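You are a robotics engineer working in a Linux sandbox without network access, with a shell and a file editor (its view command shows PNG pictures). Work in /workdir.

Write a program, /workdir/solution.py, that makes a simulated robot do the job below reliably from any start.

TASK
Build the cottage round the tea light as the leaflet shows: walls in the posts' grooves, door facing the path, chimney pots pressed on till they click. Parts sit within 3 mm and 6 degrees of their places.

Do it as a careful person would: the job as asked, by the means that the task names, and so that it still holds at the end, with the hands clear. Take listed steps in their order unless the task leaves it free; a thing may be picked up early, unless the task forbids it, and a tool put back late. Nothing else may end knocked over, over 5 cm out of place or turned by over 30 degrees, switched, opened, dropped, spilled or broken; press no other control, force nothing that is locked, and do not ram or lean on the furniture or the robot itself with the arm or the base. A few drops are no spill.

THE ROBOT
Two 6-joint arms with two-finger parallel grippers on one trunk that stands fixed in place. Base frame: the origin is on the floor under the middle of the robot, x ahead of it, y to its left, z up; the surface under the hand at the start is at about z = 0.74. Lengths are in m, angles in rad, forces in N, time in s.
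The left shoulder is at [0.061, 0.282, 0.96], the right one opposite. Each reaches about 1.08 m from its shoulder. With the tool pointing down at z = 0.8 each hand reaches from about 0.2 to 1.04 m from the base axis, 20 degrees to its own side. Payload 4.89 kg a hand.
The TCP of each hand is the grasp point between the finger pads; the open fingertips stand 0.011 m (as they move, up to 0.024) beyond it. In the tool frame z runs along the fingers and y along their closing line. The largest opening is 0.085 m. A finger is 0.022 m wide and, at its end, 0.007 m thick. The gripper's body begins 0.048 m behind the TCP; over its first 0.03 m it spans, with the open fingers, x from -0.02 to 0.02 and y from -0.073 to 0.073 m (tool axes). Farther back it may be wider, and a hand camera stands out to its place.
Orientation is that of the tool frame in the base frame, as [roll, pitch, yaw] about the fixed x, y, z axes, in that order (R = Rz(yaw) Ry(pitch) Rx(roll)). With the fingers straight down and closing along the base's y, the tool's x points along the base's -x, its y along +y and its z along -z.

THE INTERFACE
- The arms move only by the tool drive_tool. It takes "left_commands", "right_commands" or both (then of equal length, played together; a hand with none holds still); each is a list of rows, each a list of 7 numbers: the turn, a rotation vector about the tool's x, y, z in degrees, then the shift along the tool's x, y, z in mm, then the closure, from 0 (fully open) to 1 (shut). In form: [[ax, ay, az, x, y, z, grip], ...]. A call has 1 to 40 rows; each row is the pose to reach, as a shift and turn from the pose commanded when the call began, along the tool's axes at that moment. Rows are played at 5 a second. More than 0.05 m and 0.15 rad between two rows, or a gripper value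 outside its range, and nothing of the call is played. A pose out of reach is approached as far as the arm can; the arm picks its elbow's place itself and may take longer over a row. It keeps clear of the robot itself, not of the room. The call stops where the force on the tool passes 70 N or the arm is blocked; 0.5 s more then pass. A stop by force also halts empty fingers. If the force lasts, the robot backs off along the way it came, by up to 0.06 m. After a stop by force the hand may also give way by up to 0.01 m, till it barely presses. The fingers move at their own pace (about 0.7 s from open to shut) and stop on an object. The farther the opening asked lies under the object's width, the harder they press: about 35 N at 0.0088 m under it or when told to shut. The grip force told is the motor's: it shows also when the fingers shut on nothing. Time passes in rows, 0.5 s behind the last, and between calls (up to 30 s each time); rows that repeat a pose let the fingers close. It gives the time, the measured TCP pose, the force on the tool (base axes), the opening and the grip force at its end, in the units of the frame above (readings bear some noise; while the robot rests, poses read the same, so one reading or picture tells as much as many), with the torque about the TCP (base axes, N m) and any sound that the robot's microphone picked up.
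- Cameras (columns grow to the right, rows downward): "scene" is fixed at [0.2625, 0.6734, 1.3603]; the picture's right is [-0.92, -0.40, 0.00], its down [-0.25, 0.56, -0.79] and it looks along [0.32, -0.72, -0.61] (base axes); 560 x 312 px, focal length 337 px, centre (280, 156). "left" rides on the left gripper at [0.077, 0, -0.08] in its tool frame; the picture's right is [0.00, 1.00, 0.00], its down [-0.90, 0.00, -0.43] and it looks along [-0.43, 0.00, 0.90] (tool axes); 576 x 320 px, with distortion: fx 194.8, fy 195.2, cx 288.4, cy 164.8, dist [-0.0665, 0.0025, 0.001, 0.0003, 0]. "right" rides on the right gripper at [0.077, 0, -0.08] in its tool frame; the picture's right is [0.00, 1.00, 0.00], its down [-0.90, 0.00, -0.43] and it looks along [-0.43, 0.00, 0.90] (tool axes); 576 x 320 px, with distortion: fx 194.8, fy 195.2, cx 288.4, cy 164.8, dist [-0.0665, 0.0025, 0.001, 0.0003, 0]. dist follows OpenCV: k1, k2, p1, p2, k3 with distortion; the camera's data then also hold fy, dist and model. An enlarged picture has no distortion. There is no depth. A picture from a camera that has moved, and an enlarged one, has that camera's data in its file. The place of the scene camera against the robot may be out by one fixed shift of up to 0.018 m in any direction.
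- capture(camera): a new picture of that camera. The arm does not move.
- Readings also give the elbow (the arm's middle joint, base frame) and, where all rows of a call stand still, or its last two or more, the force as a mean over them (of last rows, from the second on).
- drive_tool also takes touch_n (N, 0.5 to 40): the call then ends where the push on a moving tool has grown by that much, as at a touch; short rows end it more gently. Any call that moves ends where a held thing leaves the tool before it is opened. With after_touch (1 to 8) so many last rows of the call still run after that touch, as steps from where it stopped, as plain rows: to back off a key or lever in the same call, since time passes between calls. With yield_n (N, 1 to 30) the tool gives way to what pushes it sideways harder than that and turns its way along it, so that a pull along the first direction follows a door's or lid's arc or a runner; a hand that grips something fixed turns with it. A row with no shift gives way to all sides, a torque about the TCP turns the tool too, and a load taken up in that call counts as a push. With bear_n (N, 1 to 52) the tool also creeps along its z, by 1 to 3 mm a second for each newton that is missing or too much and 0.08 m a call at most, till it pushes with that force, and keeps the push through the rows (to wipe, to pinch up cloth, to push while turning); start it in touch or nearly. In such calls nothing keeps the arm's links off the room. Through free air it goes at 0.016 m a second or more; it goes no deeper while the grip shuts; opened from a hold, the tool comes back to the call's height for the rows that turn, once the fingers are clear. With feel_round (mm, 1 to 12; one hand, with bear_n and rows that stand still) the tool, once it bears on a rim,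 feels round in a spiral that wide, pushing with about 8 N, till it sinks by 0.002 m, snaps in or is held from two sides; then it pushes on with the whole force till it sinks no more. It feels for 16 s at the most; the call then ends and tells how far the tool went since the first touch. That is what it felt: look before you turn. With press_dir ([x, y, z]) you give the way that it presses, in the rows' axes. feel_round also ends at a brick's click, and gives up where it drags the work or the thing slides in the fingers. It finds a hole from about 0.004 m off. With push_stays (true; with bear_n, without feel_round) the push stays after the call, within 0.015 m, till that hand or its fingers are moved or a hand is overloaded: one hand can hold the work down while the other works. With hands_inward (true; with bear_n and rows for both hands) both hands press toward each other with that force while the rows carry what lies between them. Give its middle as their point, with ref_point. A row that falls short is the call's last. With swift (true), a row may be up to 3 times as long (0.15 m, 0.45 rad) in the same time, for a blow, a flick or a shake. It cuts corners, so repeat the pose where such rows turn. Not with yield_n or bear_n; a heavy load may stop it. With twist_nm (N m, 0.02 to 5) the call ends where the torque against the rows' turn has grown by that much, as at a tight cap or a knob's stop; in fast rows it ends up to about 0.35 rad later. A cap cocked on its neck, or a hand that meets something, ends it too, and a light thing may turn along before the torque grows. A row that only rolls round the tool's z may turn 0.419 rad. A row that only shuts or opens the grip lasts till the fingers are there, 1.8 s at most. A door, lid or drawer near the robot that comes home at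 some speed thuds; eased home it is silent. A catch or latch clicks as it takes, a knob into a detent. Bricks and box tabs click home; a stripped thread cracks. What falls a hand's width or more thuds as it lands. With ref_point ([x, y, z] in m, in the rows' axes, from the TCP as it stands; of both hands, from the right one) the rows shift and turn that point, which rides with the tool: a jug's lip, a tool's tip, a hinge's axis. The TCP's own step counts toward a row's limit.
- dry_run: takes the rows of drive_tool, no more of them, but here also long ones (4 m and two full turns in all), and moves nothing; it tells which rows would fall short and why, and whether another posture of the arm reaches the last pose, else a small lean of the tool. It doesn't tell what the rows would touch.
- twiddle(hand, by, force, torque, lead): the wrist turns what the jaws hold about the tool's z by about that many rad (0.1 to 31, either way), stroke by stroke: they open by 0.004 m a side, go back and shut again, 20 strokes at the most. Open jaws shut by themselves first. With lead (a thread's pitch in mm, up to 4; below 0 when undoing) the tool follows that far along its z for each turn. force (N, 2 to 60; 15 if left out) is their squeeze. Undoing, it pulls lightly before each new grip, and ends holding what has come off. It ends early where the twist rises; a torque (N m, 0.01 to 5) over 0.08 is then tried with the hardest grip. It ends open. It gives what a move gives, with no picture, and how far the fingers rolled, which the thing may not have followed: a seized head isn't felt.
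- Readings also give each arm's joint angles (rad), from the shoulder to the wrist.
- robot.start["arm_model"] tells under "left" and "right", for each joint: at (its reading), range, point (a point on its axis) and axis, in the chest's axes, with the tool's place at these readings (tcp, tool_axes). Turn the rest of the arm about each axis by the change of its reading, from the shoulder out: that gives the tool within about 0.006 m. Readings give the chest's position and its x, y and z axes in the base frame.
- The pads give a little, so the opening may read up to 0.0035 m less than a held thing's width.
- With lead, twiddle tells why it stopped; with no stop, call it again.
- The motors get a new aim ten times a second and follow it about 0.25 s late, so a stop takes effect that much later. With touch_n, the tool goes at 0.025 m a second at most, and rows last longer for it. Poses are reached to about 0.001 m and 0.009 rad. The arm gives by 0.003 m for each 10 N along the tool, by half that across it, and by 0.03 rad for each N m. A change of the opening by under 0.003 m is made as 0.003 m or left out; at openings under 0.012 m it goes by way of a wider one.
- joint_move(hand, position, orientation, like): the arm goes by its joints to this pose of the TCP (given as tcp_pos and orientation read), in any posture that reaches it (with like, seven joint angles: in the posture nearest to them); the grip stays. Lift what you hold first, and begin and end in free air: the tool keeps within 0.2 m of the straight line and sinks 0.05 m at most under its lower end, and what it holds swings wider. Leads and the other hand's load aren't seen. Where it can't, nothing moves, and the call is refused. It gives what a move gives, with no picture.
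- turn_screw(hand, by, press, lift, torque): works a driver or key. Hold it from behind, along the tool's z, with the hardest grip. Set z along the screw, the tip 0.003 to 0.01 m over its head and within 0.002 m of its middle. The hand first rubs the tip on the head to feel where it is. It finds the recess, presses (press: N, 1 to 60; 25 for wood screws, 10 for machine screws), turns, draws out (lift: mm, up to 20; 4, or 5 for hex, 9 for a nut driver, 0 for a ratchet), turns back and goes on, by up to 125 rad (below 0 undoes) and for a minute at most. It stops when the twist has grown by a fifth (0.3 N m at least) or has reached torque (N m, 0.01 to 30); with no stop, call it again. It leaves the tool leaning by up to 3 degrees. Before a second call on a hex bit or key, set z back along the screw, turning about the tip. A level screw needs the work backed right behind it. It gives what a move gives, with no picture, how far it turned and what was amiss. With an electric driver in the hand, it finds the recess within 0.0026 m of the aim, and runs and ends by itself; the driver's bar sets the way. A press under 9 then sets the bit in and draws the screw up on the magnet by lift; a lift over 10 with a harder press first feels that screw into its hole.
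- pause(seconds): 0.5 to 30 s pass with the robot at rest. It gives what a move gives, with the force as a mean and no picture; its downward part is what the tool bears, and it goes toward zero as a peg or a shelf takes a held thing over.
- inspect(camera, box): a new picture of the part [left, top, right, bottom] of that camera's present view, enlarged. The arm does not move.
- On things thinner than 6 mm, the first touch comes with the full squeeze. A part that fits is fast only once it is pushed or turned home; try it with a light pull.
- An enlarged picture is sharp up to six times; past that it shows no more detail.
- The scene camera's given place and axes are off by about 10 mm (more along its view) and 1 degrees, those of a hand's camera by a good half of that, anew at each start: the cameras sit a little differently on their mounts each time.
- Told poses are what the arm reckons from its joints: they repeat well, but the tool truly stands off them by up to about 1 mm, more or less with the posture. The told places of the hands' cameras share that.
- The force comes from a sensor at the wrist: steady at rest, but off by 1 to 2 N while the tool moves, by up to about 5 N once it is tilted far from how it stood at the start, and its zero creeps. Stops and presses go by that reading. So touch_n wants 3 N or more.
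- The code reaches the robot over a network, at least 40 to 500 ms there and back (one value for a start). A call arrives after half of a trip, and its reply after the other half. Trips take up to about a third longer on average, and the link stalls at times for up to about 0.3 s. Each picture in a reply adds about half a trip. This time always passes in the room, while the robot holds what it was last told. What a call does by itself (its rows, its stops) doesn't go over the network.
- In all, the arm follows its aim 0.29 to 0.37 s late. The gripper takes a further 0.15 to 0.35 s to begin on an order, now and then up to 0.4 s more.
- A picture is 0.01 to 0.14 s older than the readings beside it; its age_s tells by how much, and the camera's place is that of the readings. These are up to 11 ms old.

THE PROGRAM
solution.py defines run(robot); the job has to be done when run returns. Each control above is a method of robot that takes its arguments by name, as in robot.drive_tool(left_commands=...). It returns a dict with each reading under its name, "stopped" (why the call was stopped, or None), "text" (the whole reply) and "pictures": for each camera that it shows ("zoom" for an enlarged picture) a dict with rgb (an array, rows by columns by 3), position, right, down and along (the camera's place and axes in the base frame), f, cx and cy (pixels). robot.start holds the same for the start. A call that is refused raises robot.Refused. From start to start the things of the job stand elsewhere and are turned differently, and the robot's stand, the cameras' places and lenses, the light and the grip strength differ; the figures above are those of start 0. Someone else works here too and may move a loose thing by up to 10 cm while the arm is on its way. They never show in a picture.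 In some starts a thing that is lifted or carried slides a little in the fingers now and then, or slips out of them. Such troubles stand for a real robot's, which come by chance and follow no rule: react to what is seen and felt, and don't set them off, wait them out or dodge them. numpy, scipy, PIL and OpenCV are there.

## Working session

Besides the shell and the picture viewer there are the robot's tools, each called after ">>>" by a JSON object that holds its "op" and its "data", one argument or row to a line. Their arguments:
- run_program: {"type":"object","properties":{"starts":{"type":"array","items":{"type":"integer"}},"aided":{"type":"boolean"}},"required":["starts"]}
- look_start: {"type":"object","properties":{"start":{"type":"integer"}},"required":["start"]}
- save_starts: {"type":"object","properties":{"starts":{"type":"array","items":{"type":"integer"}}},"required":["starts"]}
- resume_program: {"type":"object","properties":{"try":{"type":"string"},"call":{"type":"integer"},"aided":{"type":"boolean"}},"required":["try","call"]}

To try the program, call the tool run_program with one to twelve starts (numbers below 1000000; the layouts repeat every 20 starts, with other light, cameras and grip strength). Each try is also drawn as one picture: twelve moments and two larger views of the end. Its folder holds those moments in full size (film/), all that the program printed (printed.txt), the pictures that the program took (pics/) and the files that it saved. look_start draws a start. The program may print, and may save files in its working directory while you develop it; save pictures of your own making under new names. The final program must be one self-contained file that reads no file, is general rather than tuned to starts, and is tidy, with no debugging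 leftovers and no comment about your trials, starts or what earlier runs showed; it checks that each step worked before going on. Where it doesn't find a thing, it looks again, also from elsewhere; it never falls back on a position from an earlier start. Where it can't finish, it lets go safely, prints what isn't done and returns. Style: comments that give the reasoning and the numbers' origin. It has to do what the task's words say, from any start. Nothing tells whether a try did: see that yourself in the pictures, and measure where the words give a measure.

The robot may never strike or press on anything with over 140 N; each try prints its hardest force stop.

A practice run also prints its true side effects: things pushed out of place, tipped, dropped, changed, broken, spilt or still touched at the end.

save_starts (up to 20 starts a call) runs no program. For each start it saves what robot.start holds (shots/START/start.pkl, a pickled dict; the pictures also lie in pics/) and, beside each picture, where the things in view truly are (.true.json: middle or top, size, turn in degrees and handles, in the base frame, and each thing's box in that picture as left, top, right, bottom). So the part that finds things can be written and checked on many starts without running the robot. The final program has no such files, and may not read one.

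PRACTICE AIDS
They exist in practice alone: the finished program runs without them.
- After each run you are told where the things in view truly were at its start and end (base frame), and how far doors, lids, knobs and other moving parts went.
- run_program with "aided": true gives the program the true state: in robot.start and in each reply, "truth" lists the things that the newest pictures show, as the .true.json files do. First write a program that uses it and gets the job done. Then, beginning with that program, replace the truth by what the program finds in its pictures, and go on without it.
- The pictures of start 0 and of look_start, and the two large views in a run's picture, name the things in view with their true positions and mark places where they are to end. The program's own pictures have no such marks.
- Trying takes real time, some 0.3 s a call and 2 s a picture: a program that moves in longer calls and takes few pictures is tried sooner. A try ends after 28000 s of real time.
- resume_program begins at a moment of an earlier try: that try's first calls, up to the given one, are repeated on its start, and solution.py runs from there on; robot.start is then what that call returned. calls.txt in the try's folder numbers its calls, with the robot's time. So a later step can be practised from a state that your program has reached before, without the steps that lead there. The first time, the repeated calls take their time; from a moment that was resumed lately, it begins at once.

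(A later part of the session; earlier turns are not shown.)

```bash
cd /workdir && cat src/a_geometry.py src/b_kit.py
```

```text
import functools
import itertools

import cv2
import numpy as np
from scipy import ndimage
from scipy.optimize import least_squares
from scipy.sparse.csgraph import dijkstra
from scipy.spatial import ConvexHull
from scipy.spatial.transform import Rotation

MM = 0.001
UP = np.array([0.0, 0.0, 1.0])
HERE = np.eye(4)  # the pose of what is fixed in the work frame


class Trouble(Exception):
    """A step did not work out; the text says what was seen or felt."""


class Gone(Trouble):
    """A part is not where it was thought to be."""


# ---------------------------------------------------------------- poses (4 x 4 matrices, metres)

def pose(rot=np.eye(3), at=(0, 0, 0)):
    t = np.eye(4)
    t[:3, :3], t[:3, 3] = rot, at
    return t


def shift(x=0.0, y=0.0, z=0.0):
    return pose(at=(x, y, z))


def rot_of(vector):
    return cv2.Rodrigues(np.array(vector, float))[0]


def vector_of(rot):
    return Rotation.from_matrix(rot[:3, :3]).as_rotvec()


def turn(axis, degrees):
    return pose(rot_of(np.eye(3)["xyz".index(axis)] * np.radians(degrees)))


def inverse(t):
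    return pose(t[:3, :3].T, -t[:3, :3].T @ t[:3, 3])


def carry(t, points):
    return np.asarray(points) @ t[:3, :3].T + t[:3, 3]


def nudged(t, x, pivot):
    """t shifted by x[:3] and turned by the rotation vector x[3:] about the point pivot."""
    rot = rot_of(x[3:6])
    return pose(rot, pivot + x[:3] - rot @ pivot) @ t


def unit(v):
    return v / np.maximum(np.linalg.norm(v, axis=-1, keepdims=True), 1e-12)


def angle_between(a, b):
    return np.degrees(np.arccos(np.clip(unit(a) @ unit(b), -1, 1)))


def rot_onto(a, b):
    """The shortest rotation that takes direction a to direction b."""
    axis = np.cross(a, b)
    if np.linalg.norm(axis) < 1e-9:
        axis = np.cross(a, [0.6, 0.8, 0.0])
    return rot_of(unit(axis) * np.radians(angle_between(a, b)))


def heading(t):
    return np.degrees(np.arctan2(t[1, 0], t[0, 0]))


def wrapped(degrees):
    return (degrees + 180.0) % 360.0 - 180.0


# ---------------------------------------------------------------- shapes

class Solid:
    """A convex body, as corners, bounding planes and the directions of its edges."""

    def __init__(self, corners_mm):
        self.corners = np.array(corners_mm, float) * MM
        hull = ConvexHull(self.corners)
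        planes = np.unique(hull.equations.round(7), axis=0)
        self.normals, self.offsets = planes[:, :3], planes[:, 3]
        creases = np.cross(hull.equations[:, None, :3], hull.equations[hull.neighbors, :3])
        creases = unit(creases[np.linalg.norm(creases, axis=2) > 1e-3])
        self.edges = np.unique((creases * np.sign(creases @ [3.1, 1.7, 1])[:, None]).round(3), axis=0)
        self.middle = (self.corners.min(0) + self.corners.max(0)) / 2
        self.radius = np.linalg.norm(self.corners - self.middle, axis=1).max()

    def distance(self, points):
        """Distance to the farthest plane: never more than the true one, negative inside."""
        return (points @ self.normals.T + self.offsets).max(1)

    def gap(self, other, t, enough):
        """The widest slab that fits between this body and the other one, which stands at t."""
        corners, rot = carry(t, other.corners), t[:3, :3]
        found = ((corners @ self.normals.T).min(0) + self.offsets).max()
        if found < enough:
            crossed = np.cross(self.edges[:, None], other.edges @ rot.T).reshape(-1, 3)
            axes = np.vstack([other.normals @ rot.T, unit(crossed[crossed.any(1)])])
            mine, theirs = self.corners @ axes.T, corners @ axes.T
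            found = max(found, (mine.min(0) - theirs.max(0)).max(), (theirs.min(0) - mine.max(0)).max())
        return found

    def hides(self, points, eye, margin):
        """Which sight lines from eye to the points pass through the body, grown by margin."""
        start = self.normals @ eye + self.offsets - margin
        slope = (points - eye) @ self.normals.T
        slope[np.abs(slope) < 1e-12] = 1e-12
        cut = -start / slope
        enter = np.where(slope < 0, cut, 0.0).max(1)
        leave = np.where(slope > 0, cut, 1.0).min(1)
        return np.maximum(enter, 0.0) < np.minimum(leave, 1.0)


def box(xs, ys, zs):
    return Solid(list(itertools.product(xs, ys, zs)))


def drum(*profile, at=(0, 0)):
    """A convex turned body from (radius, height) pairs in mm."""
    a = np.arange(20) * np.pi / 10
    return Solid([(at[0] + r * c, at[1] + r * s, z)
                  for r, z in profile for c, s in zip(np.cos(a), np.sin(a))])


def loop(outline, z):
    """The edges of a level polygon."""
    return [((*a, z), (*b, z)) for a, b in zip(outline, outline[1:] + outline[:1])]


def oblong(half_x, half_y, x=0.0, y=0.0):
    return [(x + i * half_x, y + j * half_y) for i, j in ((-1, -1), (1, -1), (1, 1), (-1, 1))]


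def prism(outline, low, high):
    return loop(outline, low) + loop(outline, high) + [((*p, low), (*p, high)) for p in outline]


class Shape:
    """A rigid thing: convex solids for collisions and hiding, and the edges that a camera sees.

    Edges are straight lines, circles (x, y, radius, z) and the outlines of cone pieces
    (x, y, radius, z, radius, z), all in mm in the thing's own frame.
    """

    def __init__(self, solids, lines=(), circles=(), cones=()):
        self.solids = solids
        self.lines = np.array(lines, float).reshape(-1, 2, 3) * MM
        self.circles = np.array(circles, float).reshape(-1, 4) * MM
        self.cones = np.array(cones, float).reshape(-1, 6) * MM
        self.corners = np.vstack([s.corners for s in solids])
        self.middle = (self.corners.min(0) + self.corners.max(0)) / 2
        self.radius = np.linalg.norm(self.corners - self.middle, axis=1).max()
        self.middles = np.array([s.middle for s in solids])
        self.radii = np.array([s.radius for s in solids])

    def clearance(self, t, things, enough):
        """The least gap, up to enough, between this shape at t and the (shape, pose) things."""
        for other, at in things:
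            here = inverse(at) @ t
            if np.linalg.norm(carry(here, self.middle) - other.middle) > self.radius + other.radius + enough:
                continue
            middles = carry(here, self.middles)
            for solid in other.solids:
                for i in np.flatnonzero(solid.distance(middles) - self.radii < enough):
                    enough = min(enough, solid.gap(self.solids[i], here, enough))
        return enough

    def hides(self, points, eye, margin):
        hidden = np.zeros(len(points), bool)
        rays = unit(points - eye)
        for solid in self.solids:
            near = np.linalg.norm(np.cross(rays, solid.middle - eye), axis=1) < solid.radius + margin
            if near.any():
                hidden[near] |= solid.hides(points[near], eye, margin)
        return hidden

    def edge_points(self, eye, spacing):
        """Points along the edges that show from eye, and the edges' directions there."""
        lines = list(self.lines)
        for x, y, r0, z0, r1, z1 in self.cones:
            # The outline runs where the cone's normal is square to the sight line.
            reach = np.hypot(eye[0] - x, eye[1] - y)
            cosine = (r0 + (r1 - r0) * (eye[2] - z0) / (z1 - z0)) / max(reach, 1e-9)
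            for side in (-1, 1) if abs(cosine) < 1 else ():
                a = np.arctan2(eye[1] - y, eye[0] - x) + side * np.arccos(cosine)
                lines.append(np.array([(x + r * np.cos(a), y + r * np.sin(a), z)
                                       for r, z in ((r0, z0), (r1, z1))]))
        points, along = [], []
        for a, b in lines:
            n = max(1, round(np.linalg.norm(b - a) / spacing))
            points.append(a + np.outer((np.arange(n) + 0.5) / n, b - a))
            along.append(np.tile(unit(b - a), (n, 1)))
        for x, y, r, z in self.circles:
            a = np.linspace(0, 2 * np.pi, max(8, round(2 * np.pi * r / spacing)), endpoint=False)
            points.append(np.c_[x + r * np.cos(a), y + r * np.sin(a), np.full(len(a), z)])
            along.append(np.c_[-np.sin(a), np.cos(a), np.zeros(len(a))])
        points, along = np.vstack(points), np.vstack(along)
        shown = ~self.hides(points, eye, -0.12 * MM)
        return points[shown], along[shown]


def turned(profile, circles=()):
    """A turned part from its outline, (radius, height) pairs from the foot up."""
    pieces = [(a, b) for a, b in zip(profile, profile[1:]) if b[1] > a[1]]
    return Shape([drum(a, b) for a, b in pieces],
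                 circles=[(0, 0, r, z) for r, z in circles],
                 cones=[(0, 0, *a, *b) for a, b in pieces])


# ---------------------------------------------------------------- the kit and the hand
# All sizes are in mm and were measured on the parts with the hand cameras. Every part has its
# origin in the middle of the face that it rests on in the cottage, with z up.

# The base: origin in the middle of its top, the path runs out towards -x.
BASE_HIGH = 15
BOARD_HIGH = 11
HOUSE_X = 26
SOCKETS = [(HOUSE_X + 38 * i, 46 * j) for i in (1, -1) for j in (1, -1)]
TREE_SOCKET = (-68, -46)
# The sockets' dark mouths lie 1.2 mm down, under a chamfer.
BASE = Shape([box((-91.7, 91.7), (-71.7, 71.7), (-BASE_HIGH, -1.5))],
             lines=loop(oblong(91.7, 71.7), 0) + loop(oblong(4.35, 4.35, *TREE_SOCKET), -1.2)
             + [e for x, y in SOCKETS for e in loop(oblong(5.25, 5.25, x, y), -1.2)])

# A post has grooves in its +x and +y faces and a square peg under its shoulder.
GROOVE = 2.65
POST_HIGH = 75
POST_OUTLINE = [(-9, -9), (9, -9), (9, -GROOVE), (4, -GROOVE), (4, GROOVE), (9, GROOVE), (9, 9),
                (GROOVE, 9), (GROOVE, 4), (-GROOVE, 4), (-GROOVE, 9), (-9, 9)]
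POST = Shape([box(xs, ys, (0, POST_HIGH)) for xs, ys in
              (((-9, 4), (-9, 4)), ((-9, 9), (-9, -GROOVE)), ((-9, -GROOVE), (-9, 9)),
               ((GROOVE, 9), (GROOVE, 9)))] + [box((-5, 5), (-5, 5), (-11, 0))],
             lines=prism(POST_OUTLINE, 0, POST_HIGH) + prism(oblong(5, 5), -9, 0))

WALL_HIGH = 74


def wall_shape(half, panel=None):
    """A wall runs along its x. panel is the (half width, foot, top) of its door or window."""
    lines = prism(oblong(half, 2), 0, WALL_HIGH)
    if panel:
        x, low, high = panel
        corners = [(-x, low), (-x, high), (x, high), (x, low)]
        sides = list(zip(corners, corners[1:] + corners[:1]))[:4 if low else 3]
        lines += [((a[0], y, a[1]), (b[0], y, b[1])) for a, b in sides for y in (-2, 2)]
    return Shape([box((-half, half), (-2, 2), (0, WALL_HIGH))], lines=lines)


PLAIN, WINDOW, DOOR = wall_shape(41), wall_shape(33, (14, 18.5, 55.5)), wall_shape(41, (13, 0, 46.4))

# The roof: ridge along x. Its frame hangs 5 mm down round the posts; origin on the ceiling.
RIDGE_FOOT, RIDGE_TOP = 42.8, 57
STUD_X = 44
ROOF = Shape([box((-53.5, 53.5), (-62, 62), (-5, 5)),
              Solid([(x, s * y, z) for x in (-55.5, 55.5) for s in (-1, 1)
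                     for y, z in ((64.5, 4.5), (63.5, 3), (7, RIDGE_FOOT))]),
              box((-56.5, 56.5), (-6.9, 6.9), (RIDGE_FOOT - 1, RIDGE_TOP))]
             + [drum((2.8, RIDGE_TOP), (2.8, 64.5), (1.3, 68), at=(x, 0)) for x in (-STUD_X, STUD_X)],
             lines=prism(oblong(56.5, 6.9), RIDGE_FOOT, RIDGE_TOP) + loop(oblong(53.5, 62), -5)
             + [((x, s * 6.9, RIDGE_FOOT), (x, s * 61, 6.8)) for x in (-55.5, 55.5) for s in (-1, 1)],
             circles=[(x, 0, 2.8, RIDGE_TOP) for x in (-STUD_X, STUD_X)],
             cones=[(x, 0, 2.8, RIDGE_TOP, 2.8, 64.5) for x in (-STUD_X, STUD_X)])

POT_HIGH = 21.7
POT = turned([(8.8, 0), (8.5, 18), (9.15, 18), (9.15, POT_HIGH)],
             circles=[(8.8, 0), (3.2, 0), (9.15, 18), (9.15, POT_HIGH), (5.9, POT_HIGH)])
LIGHT = turned([(18.3, 0), (18.4, 18), (2.5, 18), (4.9, 25), (2.9, 31), (0.7, 36.3)],
               circles=[(18.3, 0), (18.4, 18)])
TREE = turned([(4, -10), (4, 0), (7.5, 0), (7.5, 8), (14, 8), (14, 20), (10, 30), (11.5, 30),
               (6, 44), (7.7, 44), (0.7, 60)], circles=[(7.5, 0), (14, 8)])


# The board holds the base, a rack of posts, slots for the walls and an empty stand. The leaflet
# leans behind it and is loose, so nothing may brush it.
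BOARD_Z, TABLE_Z = -BASE_HIGH, -BASE_HIGH - BOARD_HIGH
RACK = [(x, -140, -3) for x in (-90, -32, 26, 84)]
SLOTS = [(x, 158, BOARD_Z) for x in (-110, -35, 45, 110)]
TABLE = Shape([box((-900, 900), (-1200, 1200), (-200, TABLE_Z)),
               box((-155, 155), (-380, 380), (-200, BOARD_Z))])
BOARD = Shape([box((-153, 153), (-378, 378), (BOARD_Z - 1, BOARD_Z))])
PATH = Shape([Solid([(x, y + side, z) for x, y in ((-92, 16), (-8, -3)) for side in (-16, 16) for z in (-1, 0)])])
PLATE = Shape([box((-91.7, 91.7), (-71.7, 71.7), (BOARD_Z, 0))])
HOLDERS = Shape([drum((23, 0), (23, 6), at=(HOUSE_X, 0)),
                 box((-105, 99), (-154, -126), (BOARD_Z, -3)),
                 box((20, 40), (-335, -315), (BOARD_Z, -3))]
                + [box((i * 68, i * 99), (j * 48, j * 79), (BOARD_Z, -3))
                   for i in (-1, 1) for j in (-1, 1)]
                + [box((x - 8, x + 8), (y - 47, y + 47), (BOARD_Z, -3)) for x, y, _ in SLOTS])
LEAFLET = Shape([Solid([(x, y, z) for y in (-210, 210)
                        for x, z in ((160, TABLE_Z), (345, 240), (350, 240), (350, TABLE_Z))])])
# Past the board's ends lie other people's things: tall ones at the back, low ones at the front.
NEIGHBOURS = Shape([box((20, 400), (-1200, -452), (TABLE_Z, 95)),
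                    box((150, 400), (-1200, -500), (TABLE_Z, 250)),
                    box((-170, 20), (-1200, -505), (TABLE_Z, -10)),
                    box((-140, 80), (425, 700), (TABLE_Z, 20)),
                    box((80, 400), (400, 700), (TABLE_Z, 50))])


def finger_tip(gap):
    """How far the fingertips stand beyond the TCP: they swing on links 57 mm long."""
    return np.sqrt(0.057 ** 2 - (gap / 2 - 0.006) ** 2) - 0.0327


def lowest_point(t, gap):
    """The lowest point of the pads with the tool at t, taken midway between the two."""
    outline = hand_shape(gap).solids[1].corners * (1, 0, 1)
    points = carry(t, outline)
    return points[points[:, 2] < points[:, 2].min() + 0.01 * MM].mean(0)


def hand_shape(gap, in_view=False):
    """The hand in the tool frame with the fingers so far apart; or just what its camera sees."""
    return _hand_shape(round(gap / MM) / 2, in_view)


@functools.cache
def _hand_shape(half, in_view):
    tip = finger_tip(2 * half * MM) / MM
    solids = [box((-21, 21), (-41, 41), (-100, -46))]
    for s in (-1, 1):
        pad = [(x * w, s * y, z) for x in (-1, 1) for y in (half, half + 7)
               for w, z in ((6.5, tip), (9.8, tip - 1.5), (11, tip - 5), (11, tip - 38))]
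        links = [(x, s * y, z) for x in (-19, 19) for y, z in
                 ((half + 2, tip - 42), (half + 14, tip - 37), (half + 34, tip - 44),
                  (half + 37, tip - 54), (64 + half / 4, -95), (10, -95))]
        back = box((-8, 8), (s * (half + 7), s * (half + 14)), (tip - 42, tip - 6))
        solids += [Solid(pad), Solid(links), back]
    if not in_view:
        camera = [(x, y, z) for y in (-22, 22) for x, z in
                  ((62, -91), (82, -80), (98, -112), (80, -121), (38, -130), (38, -118))]
        solids += [drum((39, -240), (39, -94)), box((-58, -28), (-19, 19), (-129, -80)),
                   Solid(camera)]
    return Shape(solids)
```

```bash
cd /workdir && cat src/c_vision.py src/d_arm.py
```

```text
# ---------------------------------------------------------------- pictures

def camera_pose(picture):
    axes = np.c_[picture["right"], picture["down"], picture["along"]]
    return pose(Rotation.from_matrix(axes).as_matrix(), picture["position"])


class View:
    """An undistorted picture of a hand camera, with what stood in front of the camera."""

    def __init__(self, picture, arm, gap, rival=()):
        self.rgb = picture["rgb"].astype(np.float32)
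        self.smooth = cv2.GaussianBlur(self.rgb, (0, 0), 0.7)
        self.size = np.array(self.rgb.shape[1::-1])
        self.f = picture["f"]
        self.centre = np.array([picture["cx"], picture["cy"]]) - 0.5  # as array indices
        self.arm, self.gap, self.rival = arm, gap, list(rival)
        self.reckoned = camera_pose(picture) @ inverse(arm.told_mount)
        self.mend = np.eye(4)  # see anchor()

    @property
    def tool(self):
        return self.mend @ self.arm.frame @ self.reckoned

    @property
    def camera(self):
        return self.tool @ self.arm.mount

    def colour(self):
        """Hue (0 red, 90 yellow, 135 green) and strength, which is 0 on the board, lit or not."""
        r, g, b = np.moveaxis(np.log((self.smooth + 3) / self.arm.grey), 2, 0)
        return np.degrees(np.arctan2(g - b, r - g)), np.hypot(r - g, g - b)

    def scale(self, point):
        """Pixels per metre at that point."""
        return self.f / max(carry(inverse(self.camera), point)[2], 0.02)

    def pixels(self, in_camera):
        return self.centre + self.f * in_camera[..., :2] / np.maximum(in_camera[..., 2:], 1e-3)

    def project(self, points):
        return self.pixels(carry(inverse(self.camera), points))

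    def ray(self, pixel):
        return unit(self.camera[:3, :3] @ np.r_[(np.asarray(pixel) - self.centre) / self.f, 1.0])

    def at_height(self, pixel, z):
        eye, ray = self.camera[:3, 3], self.ray(pixel)
        return eye + ray * (z - eye[2]) / min(ray[2], -0.05)

    def inside(self, pixels, border=0):
        return ((pixels >= border) & (pixels <= self.size - 1 - border)).all(-1)

    def sample(self, image, pixels):
        grid = pixels.astype(np.float32)
        return cv2.remap(image, grid[..., 0], grid[..., 1], cv2.INTER_LINEAR,
                         borderMode=cv2.BORDER_REPLICATE)

    def outline(self, things, margin=0.0):
        """The pixels that the (shape, pose) things cover, each grown by margin."""
        mask = np.zeros(self.rgb.shape[:2], np.uint8)
        for shape, t in things:
            seen = inverse(self.camera) @ t
            for solid in shape.solids:
                corners = carry(seen, solid.corners + margin * np.sign(solid.corners - solid.middle))
                if corners[:, 2].max() > 10 * MM:
                    corners[:, 2] = np.maximum(corners[:, 2], 10 * MM)
                    hull = cv2.convexHull(np.round(self.pixels(corners) * 4).astype(np.int32))
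                    cv2.fillConvexPoly(mask, hull, 1, shift=2)
        return mask.astype(bool)

    def blockers(self):
        """The camera's own fingers and the other hand, as (shape, pose)."""
        return [(hand_shape(self.gap, True), self.tool)] + self.rival

    def hands(self):
        return self.outline(self.blockers(), 1 * MM)


# ---------------------------------------------------------------- fitting a shape to edges

STEP = 0.5  # px between samples across an edge
FAINT = 0.02  # relative change of colour per px that counts as half an edge; grain gives less


class Edges:
    """What one picture shows across each of a shape's edges, for one assumed pose."""

    def __init__(self, view, shape, seen, others, reach):
        eye = inverse(seen)[:3, 3]
        self.scale = view.f / np.linalg.norm(eye - shape.middle)  # px per m
        points, along = shape.edge_points(eye, max(5 / self.scale, shape.radius / 30))
        in_camera = carry(seen, points)
        pixels = view.pixels(in_camera)
        tangents = view.pixels(carry(seen, points + along * 0.1 * MM)) - pixels
        # An edge seen end-on has no direction in the picture.
        keep = view.inside(pixels, 3) & (np.linalg.norm(tangents, axis=1) > 0.02 * MM * self.scale)
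        camera = view.camera
        for other, t in view.blockers() + list(others):
            local = inverse(t) @ camera
            if keep.any():
                keep[keep] = ~other.hides(carry(local, in_camera[keep]), local[:3, 3], 0.3 * MM)
        self.view, self.points, self.pixels = view, points[keep], pixels[keep]
        tangents = unit(tangents[keep])
        self.normals = tangents[:, ::-1] * (-1, 1)
        half = int(np.clip(reach * self.scale, 3, 60) / STEP)
        self.offsets = np.arange(-half, half + 1) * STEP
        self.slope = self.strength = np.zeros((0, len(self.offsets)))
        if keep.any():
            across = np.arange(-half - 1, half + 2) * STEP
            grid = self.pixels[:, None] + across[:, None] * self.normals[:, None]
            colours = sum(view.sample(view.smooth, grid + k * tangents[:, None])
                          for k in (-2, -1, 0, 1, 2)) / 5
            self.slope = np.linalg.norm(colours[:, 2:] - colours[:, :-2], axis=2) / (2 * STEP)
            contrast = self.slope / (np.linalg.norm(colours[:, 1:-1], axis=2) + 40)
            self.strength = contrast ** 2 / (contrast ** 2 + FAINT ** 2)

    def moved(self, seen):
        """How far the edges move across themselves (px) when the shape is seen so."""
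        return ((self.view.pixels(carry(seen, self.points)) - self.pixels) * self.normals).sum(1)

    def peaks(self):
        """Strength at the sharpest point of each picture edge (else 0), and its exact offset."""
        g = np.pad(self.slope, ((0, 0), (1, 1)), constant_values=np.inf)
        left, mid, right = g[:, :-2], g[:, 1:-1], g[:, 2:]
        # Sharpening rings an edge with weaker ones up to 3 px away.
        top = (mid >= left) & (mid > right) & (mid > 0.5 * ndimage.maximum_filter1d(mid, 13, axis=1))
        with np.errstate(all="ignore"):
            fine = np.where(top, 0.5 * (left - right) / (left - 2 * mid + right), 0.0)
        return np.where(top, self.strength, 0.0), self.offsets + STEP * fine


class Fit:
    """Result of fit(): the parameters, their standard errors, and the share of edge found."""

    def __init__(self, x, error, support, count):
        self.x, self.error, self.support, self.count = x, error, support, count


def fit(sights, spread, search=True, start=None):
    """Finds the parameters x, about 0 within spread, that lay shapes' edges on the pictures'.

    A sight is (view, shape, seen, others): seen(x) is the shape's pose in that camera's frame,
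    others are (shape, pose) that may hide it. Parameters with spread 0 stay as they are.
    """
    spread = np.asarray(spread, float)
    free = np.flatnonzero(spread)
    x = np.zeros(len(spread)) if start is None else np.array(start, float)
    rng = np.random.default_rng(0)
    result = Fit(x, spread, 0.0, 0)

    def linearise(width):
        rows = []
        for view, shape, seen, others in sights:
            here = seen(x)
            steps = [seen(x + 0.01 * spread * np.eye(len(x))[i]) for i in free]
            travel = np.sqrt(sum(((carry(s, shape.corners[::3]) - carry(here, shape.corners[::3]))
                                  ** 2).sum(1).max() for s in steps)) * 100
            edges = Edges(view, shape, here, others, width * travel)
            if len(edges.points):
                rows.append((edges, np.stack([edges.moved(s) for s in steps], 1) * 100))
        return rows

    # First a wide random search, narrowed round by round, so that no near edge misleads the fit.
    for width in (1.0, 0.35) if search else ():
        rows = linearise(2 * width)
        if not rows:
            return result
        best, cloud = np.zeros((1, len(free))), np.eye(len(free)) * width
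        for blur in (0.2, 0.1, 0.05, 0.03):
            tries = np.vstack([best, best[rng.integers(len(best), size=1200)]
                               + rng.normal(size=(1200, len(free))) @ cloud])
            score = -0.004 * ((tries + x[free] / spread[free]) ** 2).sum(1)
            total = sum(len(edges.points) for edges, _ in rows)
            for edges, jacobian in rows:
                soft = max(1.0, blur * width * np.median(np.linalg.norm(jacobian, axis=1))) / STEP
                strength = edges.peaks()[0]
                field = np.zeros_like(strength)
                for k in range(-int(2.5 * soft), int(2.5 * soft) + 1):
                    field = np.maximum(field, ndimage.shift(strength, (0, k), order=0)
                                       * np.exp(-0.5 * (k / soft) ** 2))
                at = np.rint(tries @ jacobian.T / STEP).astype(int) + field.shape[1] // 2
                at = np.clip(at, 0, field.shape[1] - 1)
                score += field[np.arange(len(field)), at].sum(1) / total
            best = tries[np.argsort(-score)[:25]]
            cloud = np.linalg.cholesky(0.25 * np.cov(best.T).reshape(len(free), -1)
                                       + (0.5 * blur * width) ** 2 * np.eye(len(free))).T
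        x[free] += best[0] * spread[free]

    # Then least squares on the nearest edges, with the odd ones weighted down.
    for gate in (2.5, 1.5, 1.0):
        rows = linearise(0.0)
        if not rows:
            return result
        peaks = [edges.peaks() for edges, _ in rows]
        jacobian = np.vstack([j for _, j in rows])
        step = np.zeros(len(free))
        for _ in range(6):
            miss, weight = [], []
            for (edges, j), (strength, offset) in zip(rows, peaks):
                off = offset - (j @ step)[:, None]
                liking = strength * np.exp(-0.5 * (off / gate) ** 2)
                pick = np.arange(len(off)), liking.argmax(1)
                miss.append(off[pick])
                weight.append(liking[pick])
            miss, weight = np.concatenate(miss), np.concatenate(weight)
            # Neighbouring points err alike, so a point counts as if good to 1 px only.
            normal = jacobian.T @ (jacobian * weight[:, None]) + np.eye(len(free))
            step += np.linalg.solve(normal, jacobian.T @ (weight * miss) - step - x[free] / spread[free])
        x[free] += step * spread[free]
        error = np.zeros(len(x))
        error[free] = np.sqrt(np.diag(np.linalg.inv(normal))) * spread[free]
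        result = Fit(x, error, weight.mean(), len(weight))
    return result


def fit_pose(views, shape, guess, spread, others=(), axes=None, give=0.0):
    """Refines a pose; spread is 3 shifts (mm) and 3 turns (degrees).

    The shifts run along the frame axes and the turns go about it; left out, that is the shape's
    own frame moved to its middle. give (mm) is how far each later view may be off the first.
    """
    axes = guess @ pose(at=shape.middle) if axes is None else axes
    local = inverse(axes) @ guess

    def placed(x):
        return axes @ pose(rot_of(x[3:6]), x[:3]) @ local

    def seen(back, i, x):
        return back @ shift(*x[3 + 3 * i:6 + 3 * i] * (i > 0)) @ placed(x)

    sights = [(view, shape, functools.partial(seen, inverse(view.camera), i), others)
              for i, view in enumerate(views)]
    result = fit(sights, np.r_[np.array(spread[:3]) * MM, np.radians(spread[3:]),
                               [give * MM] * (3 * len(views) - 3)])
    result.pose = placed(result.x)
    return result


def anchor(view, landmarks, others):
    """Shifts a view so that the (shape, pose) landmarks show where they are known to be.

    An arm errs by a millimetre or so. What is then measured in this view is right against the
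    landmarks all the same. Returns the share of their edges that was found.
    """
    back = inverse(view.camera)
    sights = [(view, shape, lambda x, t=t: back @ shift(*-x) @ t,
               [other for other in others if other[1] is not t]) for shape, t in landmarks]
    result = fit(sights, [1.2 * MM] * 3)
    if result.support > 0.4:
        view.mend = shift(*result.x) @ view.mend
    return result.support


# ---------------------------------------------------------------- the base, and the camera's mount

def blobs(mask, least):
    """The connected patches of a mask with at least so many pixels, largest first."""
    count, labels, stats, _ = cv2.connectedComponentsWithStats(mask.astype(np.uint8))
    order = sorted(range(1, count), key=lambda i: -stats[i, cv2.CC_STAT_AREA])
    return [labels == i for i in order if stats[i, cv2.CC_STAT_AREA] >= least]


def centroid(mask):
    return np.argwhere(mask).mean(0)[::-1]


def lawns(view):
    """Green patches with their holes filled. Warm light leaves no other thing's green over red."""
    r, g, b = np.moveaxis(view.smooth, 2, 0)
    green = ndimage.binary_opening((g > r * 1.02) & (g > b * 1.2) & (g > 25), iterations=1)
    return [ndimage.binary_fill_holes(m) for m in blobs(green, 300)]


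def spot_base(view, table_z):
    """The base's rough pose from one picture, or None: a green oblong of its size with a path."""
    z = table_z + (BOARD_HIGH + BASE_HIGH) * MM
    for lawn in lawns(view):
        rim = max(cv2.findContours(lawn.astype(np.uint8), cv2.RETR_EXTERNAL, cv2.CHAIN_APPROX_NONE)[0],
                  key=len)[:, 0]
        ground = np.array([view.at_height(p, z)[:2] for p in rim], np.float32)
        middle, sides, angle = cv2.minAreaRect(ground / np.float32(MM))
        if abs(max(sides) - 187) > 22 or abs(min(sides) - 147) > 20:
            continue
        whole = cv2.fillConvexPoly(np.zeros(lawn.shape, np.uint8), cv2.convexHull(rim), 1)
        blue = view.smooth[..., 2]
        stones = ndimage.binary_erosion(whole, iterations=2) & (blue > 1.7 * np.median(blue[lawn]))
        if stones.sum() < 0.01 * lawn.sum():
            continue
        t = shift(*np.array(middle) * MM, z) @ turn("z", angle + 90 * (sides[1] > sides[0]))
        path = carry(inverse(t), view.at_height(centroid(stones), z))
        return t if path[0] < 0 else t @ turn("z", 180)
    return None


def calibrate(views):
    """Finds how the camera truly sits on the hand, and sets the arm's work frame on the base.

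    The views show the base from differently turned and tilted hands. Only the true mount makes
    them all agree. The sockets' dark spots give the first answer and all edges the final one.
    """
    arm, origin = views[0].arm, np.zeros(3)
    sockets = np.array([(x, y, -1.2) for x, y in SOCKETS + [TREE_SOCKET]]) * MM
    pairs = []
    for view in views:
        seen = np.zeros(view.rgb.shape[:2], bool)
        for lawn in lawns(view)[:1]:
            green = view.smooth[..., 1]
            seen = ndimage.binary_erosion(lawn, iterations=3) & (green < 0.68 * np.median(green[lawn]))
        for spot in blobs(seen & ~view.hands(), 15):
            miss = np.linalg.norm(sockets - view.at_height(centroid(spot), 0.0), axis=1)
            if miss.min() < 25 * MM:
                pairs.append((view, sockets[miss.argmin()], centroid(spot)))
    if len(pairs) < 3 * len(views):
        raise Trouble("too few of the base's sockets show")

    def mount(x):
        return arm.told_mount @ nudged(np.eye(4), x[:6], origin)

    def base(x):
        return nudged(np.eye(4), np.r_[x[6:9], 0, 0, x[9]], origin)

    def seen(view, x):
        return inverse(view.tool @ mount(x)) @ base(x)

    # The mount is said to be off by some 6 mm and 0.6 degrees.
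    spread = np.array([0.008] * 3 + [0.012] * 3 + [0.02, 0.02, 0.02, 0.1])
    rough = least_squares(
        lambda x: np.concatenate([v.pixels(carry(seen(v, x), p)) - q for v, p, q in pairs] + [x / spread]),
        np.zeros(10), loss="soft_l1", x_scale=spread)
    result = fit([(v, BASE, functools.partial(seen, v), []) for v in views], spread,
                 search=False, start=rough.x)
    if result.support < 0.6:
        raise Trouble("the pictures of the base do not agree")
    arm.mount, arm.frame = mount(result.x), inverse(base(result.x)) @ arm.frame

    # The board round the base is a neutral grey, which gives this camera's colour cast.
    round_base = np.array([(x, y, -BASE_HIGH) for x in range(-145, 146, 5) for y in range(-120, 121, 5)
                           if abs(x) > 110 or abs(y) > 90]) * MM
    greys = []
    for view in views:
        pixels = view.project(round_base)
        greys.append(view.sample(view.smooth, pixels[view.inside(pixels)][None])[0] + 1)
    greys = np.vstack(greys)
    arm.grey = np.median(greys / greys[:, 1:2], axis=0)


# ---------------------------------------------------------------- an arm

DOWN = pose(np.diag([-1.0, 1.0, -1.0]))  # fingers down, the camera on the robot's side
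WIDEST = 0.085
LINK_RADIUS = 0.056  # of the wrist's housings and the forearm


def lifted(t, height):
    return shift(z=height) @ t


def blend(a, b, extra_turn, step, turn_step):
    """Poses from a (left out) to b: lean and yaw change evenly, the yaw by extra_turn more."""
    leans = [vector_of(rot_onto(-UP, t[:3, 2])) for t in (a, b)]
    yaws = [heading(pose(rot_of(-lean)) @ t @ DOWN) for lean, t in zip(leans, (a, b))]
    swing = wrapped(yaws[1] - yaws[0]) + extra_turn
    turning = abs(swing) + np.degrees(np.linalg.norm(leans[1] - leans[0]))
    count = max(1, int(np.ceil(max(np.linalg.norm(b[:3, 3] - a[:3, 3]) / step, turning / turn_step))))
    return [pose(rot_of(leans[0] + k * (leans[1] - leans[0])), a[:3, 3] + k * (b[:3, 3] - a[:3, 3]))
            @ turn("z", yaws[0] + k * swing) @ DOWN for k in np.arange(1, count + 1) / count]


class Arm:
    """One arm with its hand and camera. All poses that it takes and gives are in the work frame.

    Each arm errs in its own way, so each has its own idea of where that frame lies.
    """

    def __init__(self, robot, side):
        self.robot, self.side = robot, side
        self.sign = 1 if side == "left" else -1
        self.frame = np.eye(4)  # takes the robot's base frame to the work frame
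        self.clicks = 0  # how many it has heard
        self.read(robot.start)
        self.commanded = self.reckoned
        self.closure = 0.0
        self.lens = robot.start["pictures"][side]
        self.told_mount = self.mount = inverse(self.reckoned) @ camera_pose(self.lens)
        self.grey = np.ones(3)
        self.held = None  # (part, its pose in the tool frame)
        self.twin = None  # the other arm

        model = robot.start["arm_model"][side]
        point, axis = np.array(model["point"]), np.array(model["axis"])
        chest = pose(np.transpose(robot.start["chest axes"]), robot.start["chest position"])
        self.shoulder = chest @ pose(at=point[0])
        self.upper = np.linalg.norm(np.cross(point[3] - point[1], axis[1]))
        self.fore = np.linalg.norm(np.cross(point[4] - point[3], axis[1]))
        self.inward = (point[5] - point[0]) @ axis[1]
        self.knuckle = abs((point[6] - point[5]) @ axis[5])
        self.length = abs((model["tcp"] - point[5]) @ axis[6])

    def read(self, reply):
        self.reply = reply
        rot = Rotation.from_euler("xyz", reply[self.side + "_orientation"]).as_matrix()
        self.reckoned = pose(rot, reply[self.side + "_tcp_pos"])
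        self.gap = reply[self.side + "_finger_gap"]
        self.clicks += "snap" in str(reply.get("heard"))

    @property
    def tool(self):
        return self.frame @ self.reckoned

    @property
    def aim(self):
        return self.frame @ self.commanded

    @property
    def load(self):
        return self.held and (self.held[0].kind.shape, self.held[1])

    @property
    def force(self):
        return self.frame[:3, :3] @ self.reply[self.side + "_wrist_force"]

    def posture(self, t):
        """(elbow's bend, wrist's roll, points along the arm) for the tool at t; None out of reach.

        The limits keep some way off the stretched elbow, the roll's stops at 175 degrees and the
        wrist's dead point, where the tool lies along the elbow's axis.
        """
        shoulder = self.frame @ self.shoulder
        x, y, z, tcp = (inverse(shoulder) @ t)[:3].T
        wrist = tcp - self.length * z
        radius = max(np.hypot(wrist[0], wrist[1]), 0.2)
        azimuth = np.arctan2(wrist[1], wrist[0]) - np.arcsin(self.inward / radius)
        out = np.array([np.cos(azimuth), np.sin(azimuth), 0.0])
        across = np.array([-out[1], out[0], 0.0])
        onward = unit((z @ out) * UP - z[2] * out)
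        knuckle = wrist - self.knuckle * onward
        far, high = knuckle @ out, knuckle[2]
        cosine = (far ** 2 + high ** 2 - self.upper ** 2 - self.fore ** 2) / (2 * self.upper * self.fore)
        bend = np.arccos(np.clip(cosine, -1, 1))
        roll = np.degrees(np.arctan2(y @ onward, -x @ onward))
        if not 0.22 < bend < 2.7 or abs(roll) > 168 or abs(z @ across) > 0.9 or radius < 0.25:
            return None
        rise = np.arctan2(high, far) + np.arctan2(self.fore * np.sin(bend), self.upper + self.fore * cosine)
        elbow = self.upper * (np.cos(rise) * out + np.sin(rise) * UP)
        outer = knuckle - self.inward * across
        points = [wrist, (wrist + knuckle) / 2, knuckle, (knuckle + outer) / 2]
        return bend, roll, carry(shoulder, np.vstack([points, np.linspace(outer, elbow, 7)]))

    def within_reach(self, t, pivot):
        """t, leant towards the shoulder about pivot as far as it takes to reach it with ease."""
        axis = unit(np.cross(pivot - (self.frame @ self.shoulder)[:3, 3], UP))
        for lean in range(0, 46, 5):
            leant = nudged(t, np.r_[0, 0, 0, axis * np.radians(lean)], pivot)
            posture = self.posture(leant)
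            if posture and posture[0] > 0.45:
                return leant
        return None

    def drive(self, path, whole=False, **options):
        """Plays the poses as rows; returns why the robot stopped, or None.

        The motors' aim moves in steps of 1 mm along the tool's axes. With whole, the rows are
        rounded to them, so that a straight push does not start with a stray step sideways.
        """
        while len(path):
            back, rows = inverse(self.aim), []
            for t in path[:40]:
                step = back @ t
                swing, travel = np.degrees(vector_of(step)), step[:3, 3] / MM
                if rows and np.linalg.norm(swing) > 150:
                    break
                rows.append(np.r_[swing, travel.round() if whole else travel, self.closure])
            reply = self.robot.drive_tool(**{self.side + "_commands": np.array(rows).tolist()}, **options)
            self.read(reply)
            last = pose(rot_of(np.radians(rows[-1][:3])), rows[-1][3:6] * MM)
            self.commanded = self.reckoned if reply["stopped"] else self.commanded @ last
            if self.held and (self.gap < 1.5 * MM or "left the tool" in str(reply["stopped"])):
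                (part, grip), self.held = self.held, None
                part.last = (self.tool @ grip)[:3, 3]
                raise Gone(f"the {part.kind.name} slipped out of the fingers")
            if reply["stopped"]:
                return reply["stopped"]
            path = path[len(rows):]
        return None

    def corrected(self, target):
        """What to command so that the tool reads target, given how far it is off its aim now."""
        return self.aim @ inverse(self.tool) @ target

    def slide(self, travel, step, **options):
        """Moves straight by the vector travel, in rows of that length."""
        count = max(1, round(np.linalg.norm(travel) / step))
        return self.drive([pose(at=travel * k / count) @ self.aim for k in range(1, count + 1)],
                          whole=True, **options)

    def set_gap(self, gap):
        self.closure = float(np.clip(1 - gap / WIDEST, 0, 1))
        self.drive([self.aim])

    def settle(self, target, point):
        """Brings the point, given in the tool frame, as near as can be to where target has it.

        The aim moves in steps of 1 mm and 0.5 degrees, but the readings are ten times finer. A
        step of tilt swings a far point by part of a millimetre, and so serves as a vernier.
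        """
        for _ in range(5):
            miss = inverse(self.tool) @ target
            wanted, level = np.degrees(vector_of(miss)), self.tool[:2, :3]
            best = []
            for about_x, about_y, along_z in itertools.product((0, -1, 1), repeat=3):
                swing = (np.round(wanted * 2) + (about_x, about_y, 0)) / 2
                rot = rot_of(np.radians(swing))
                needed = (carry(miss, point) - rot @ point) / MM
                options = np.round(needed) + [(i, 0, along_z) for i in (0, -1, 1)]
                for travel in options:
                    cost = (np.sum((level @ (travel - needed)) ** 2) + 0.02 * np.sum((travel - needed) ** 2)
                            + 0.15 * np.sum((swing - wanted) ** 2))
                    moves = swing.any() or travel.any()
                    best.append((cost + 0.03 * moves, moves, pose(rot, travel * MM)))
            _, moves, step = min(best, key=lambda option: option[0])
            if not moves:
                break
            stopped = self.drive(blend(self.aim, self.aim @ step, 0, 0.01, 3) + [self.aim @ step])
            if stopped:
                return stopped
        return None

    def look(self, points, margin=8 * MM):
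        """An enlarged picture that takes in the points, with a margin round them."""
        lens = self.lens
        seen = carry(inverse(self.tool @ self.mount), np.atleast_2d(points))
        flat = seen[:, :2] / np.maximum(seen[:, 2:], 0.02)
        rim = margin / np.median(seen[:, 2])
        corners = np.clip([flat.min(0) - rim, flat.max(0) + rim], -1.8, 1.8)
        corners *= 1 + lens.get("dist", [0])[0] * (corners ** 2).sum(1, keepdims=True) * 0.8
        corners = corners * lens["f"] + (lens["cx"], lens["cy"])
        full = np.array(lens["rgb"].shape[1::-1])
        size = full * np.clip(((corners[1] - corners[0]) / full).max(), 1 / 6, 1)
        low = np.clip(corners.mean(0) - size / 2, 0, full - size)
        reply = self.robot.inspect(camera=self.side, box=[int(round(v)) for v in (*low, *(low + size))])
        return View(reply["pictures"]["zoom"], self, self.gap, [(hand_shape(self.twin.gap), self.twin.tool)])
```

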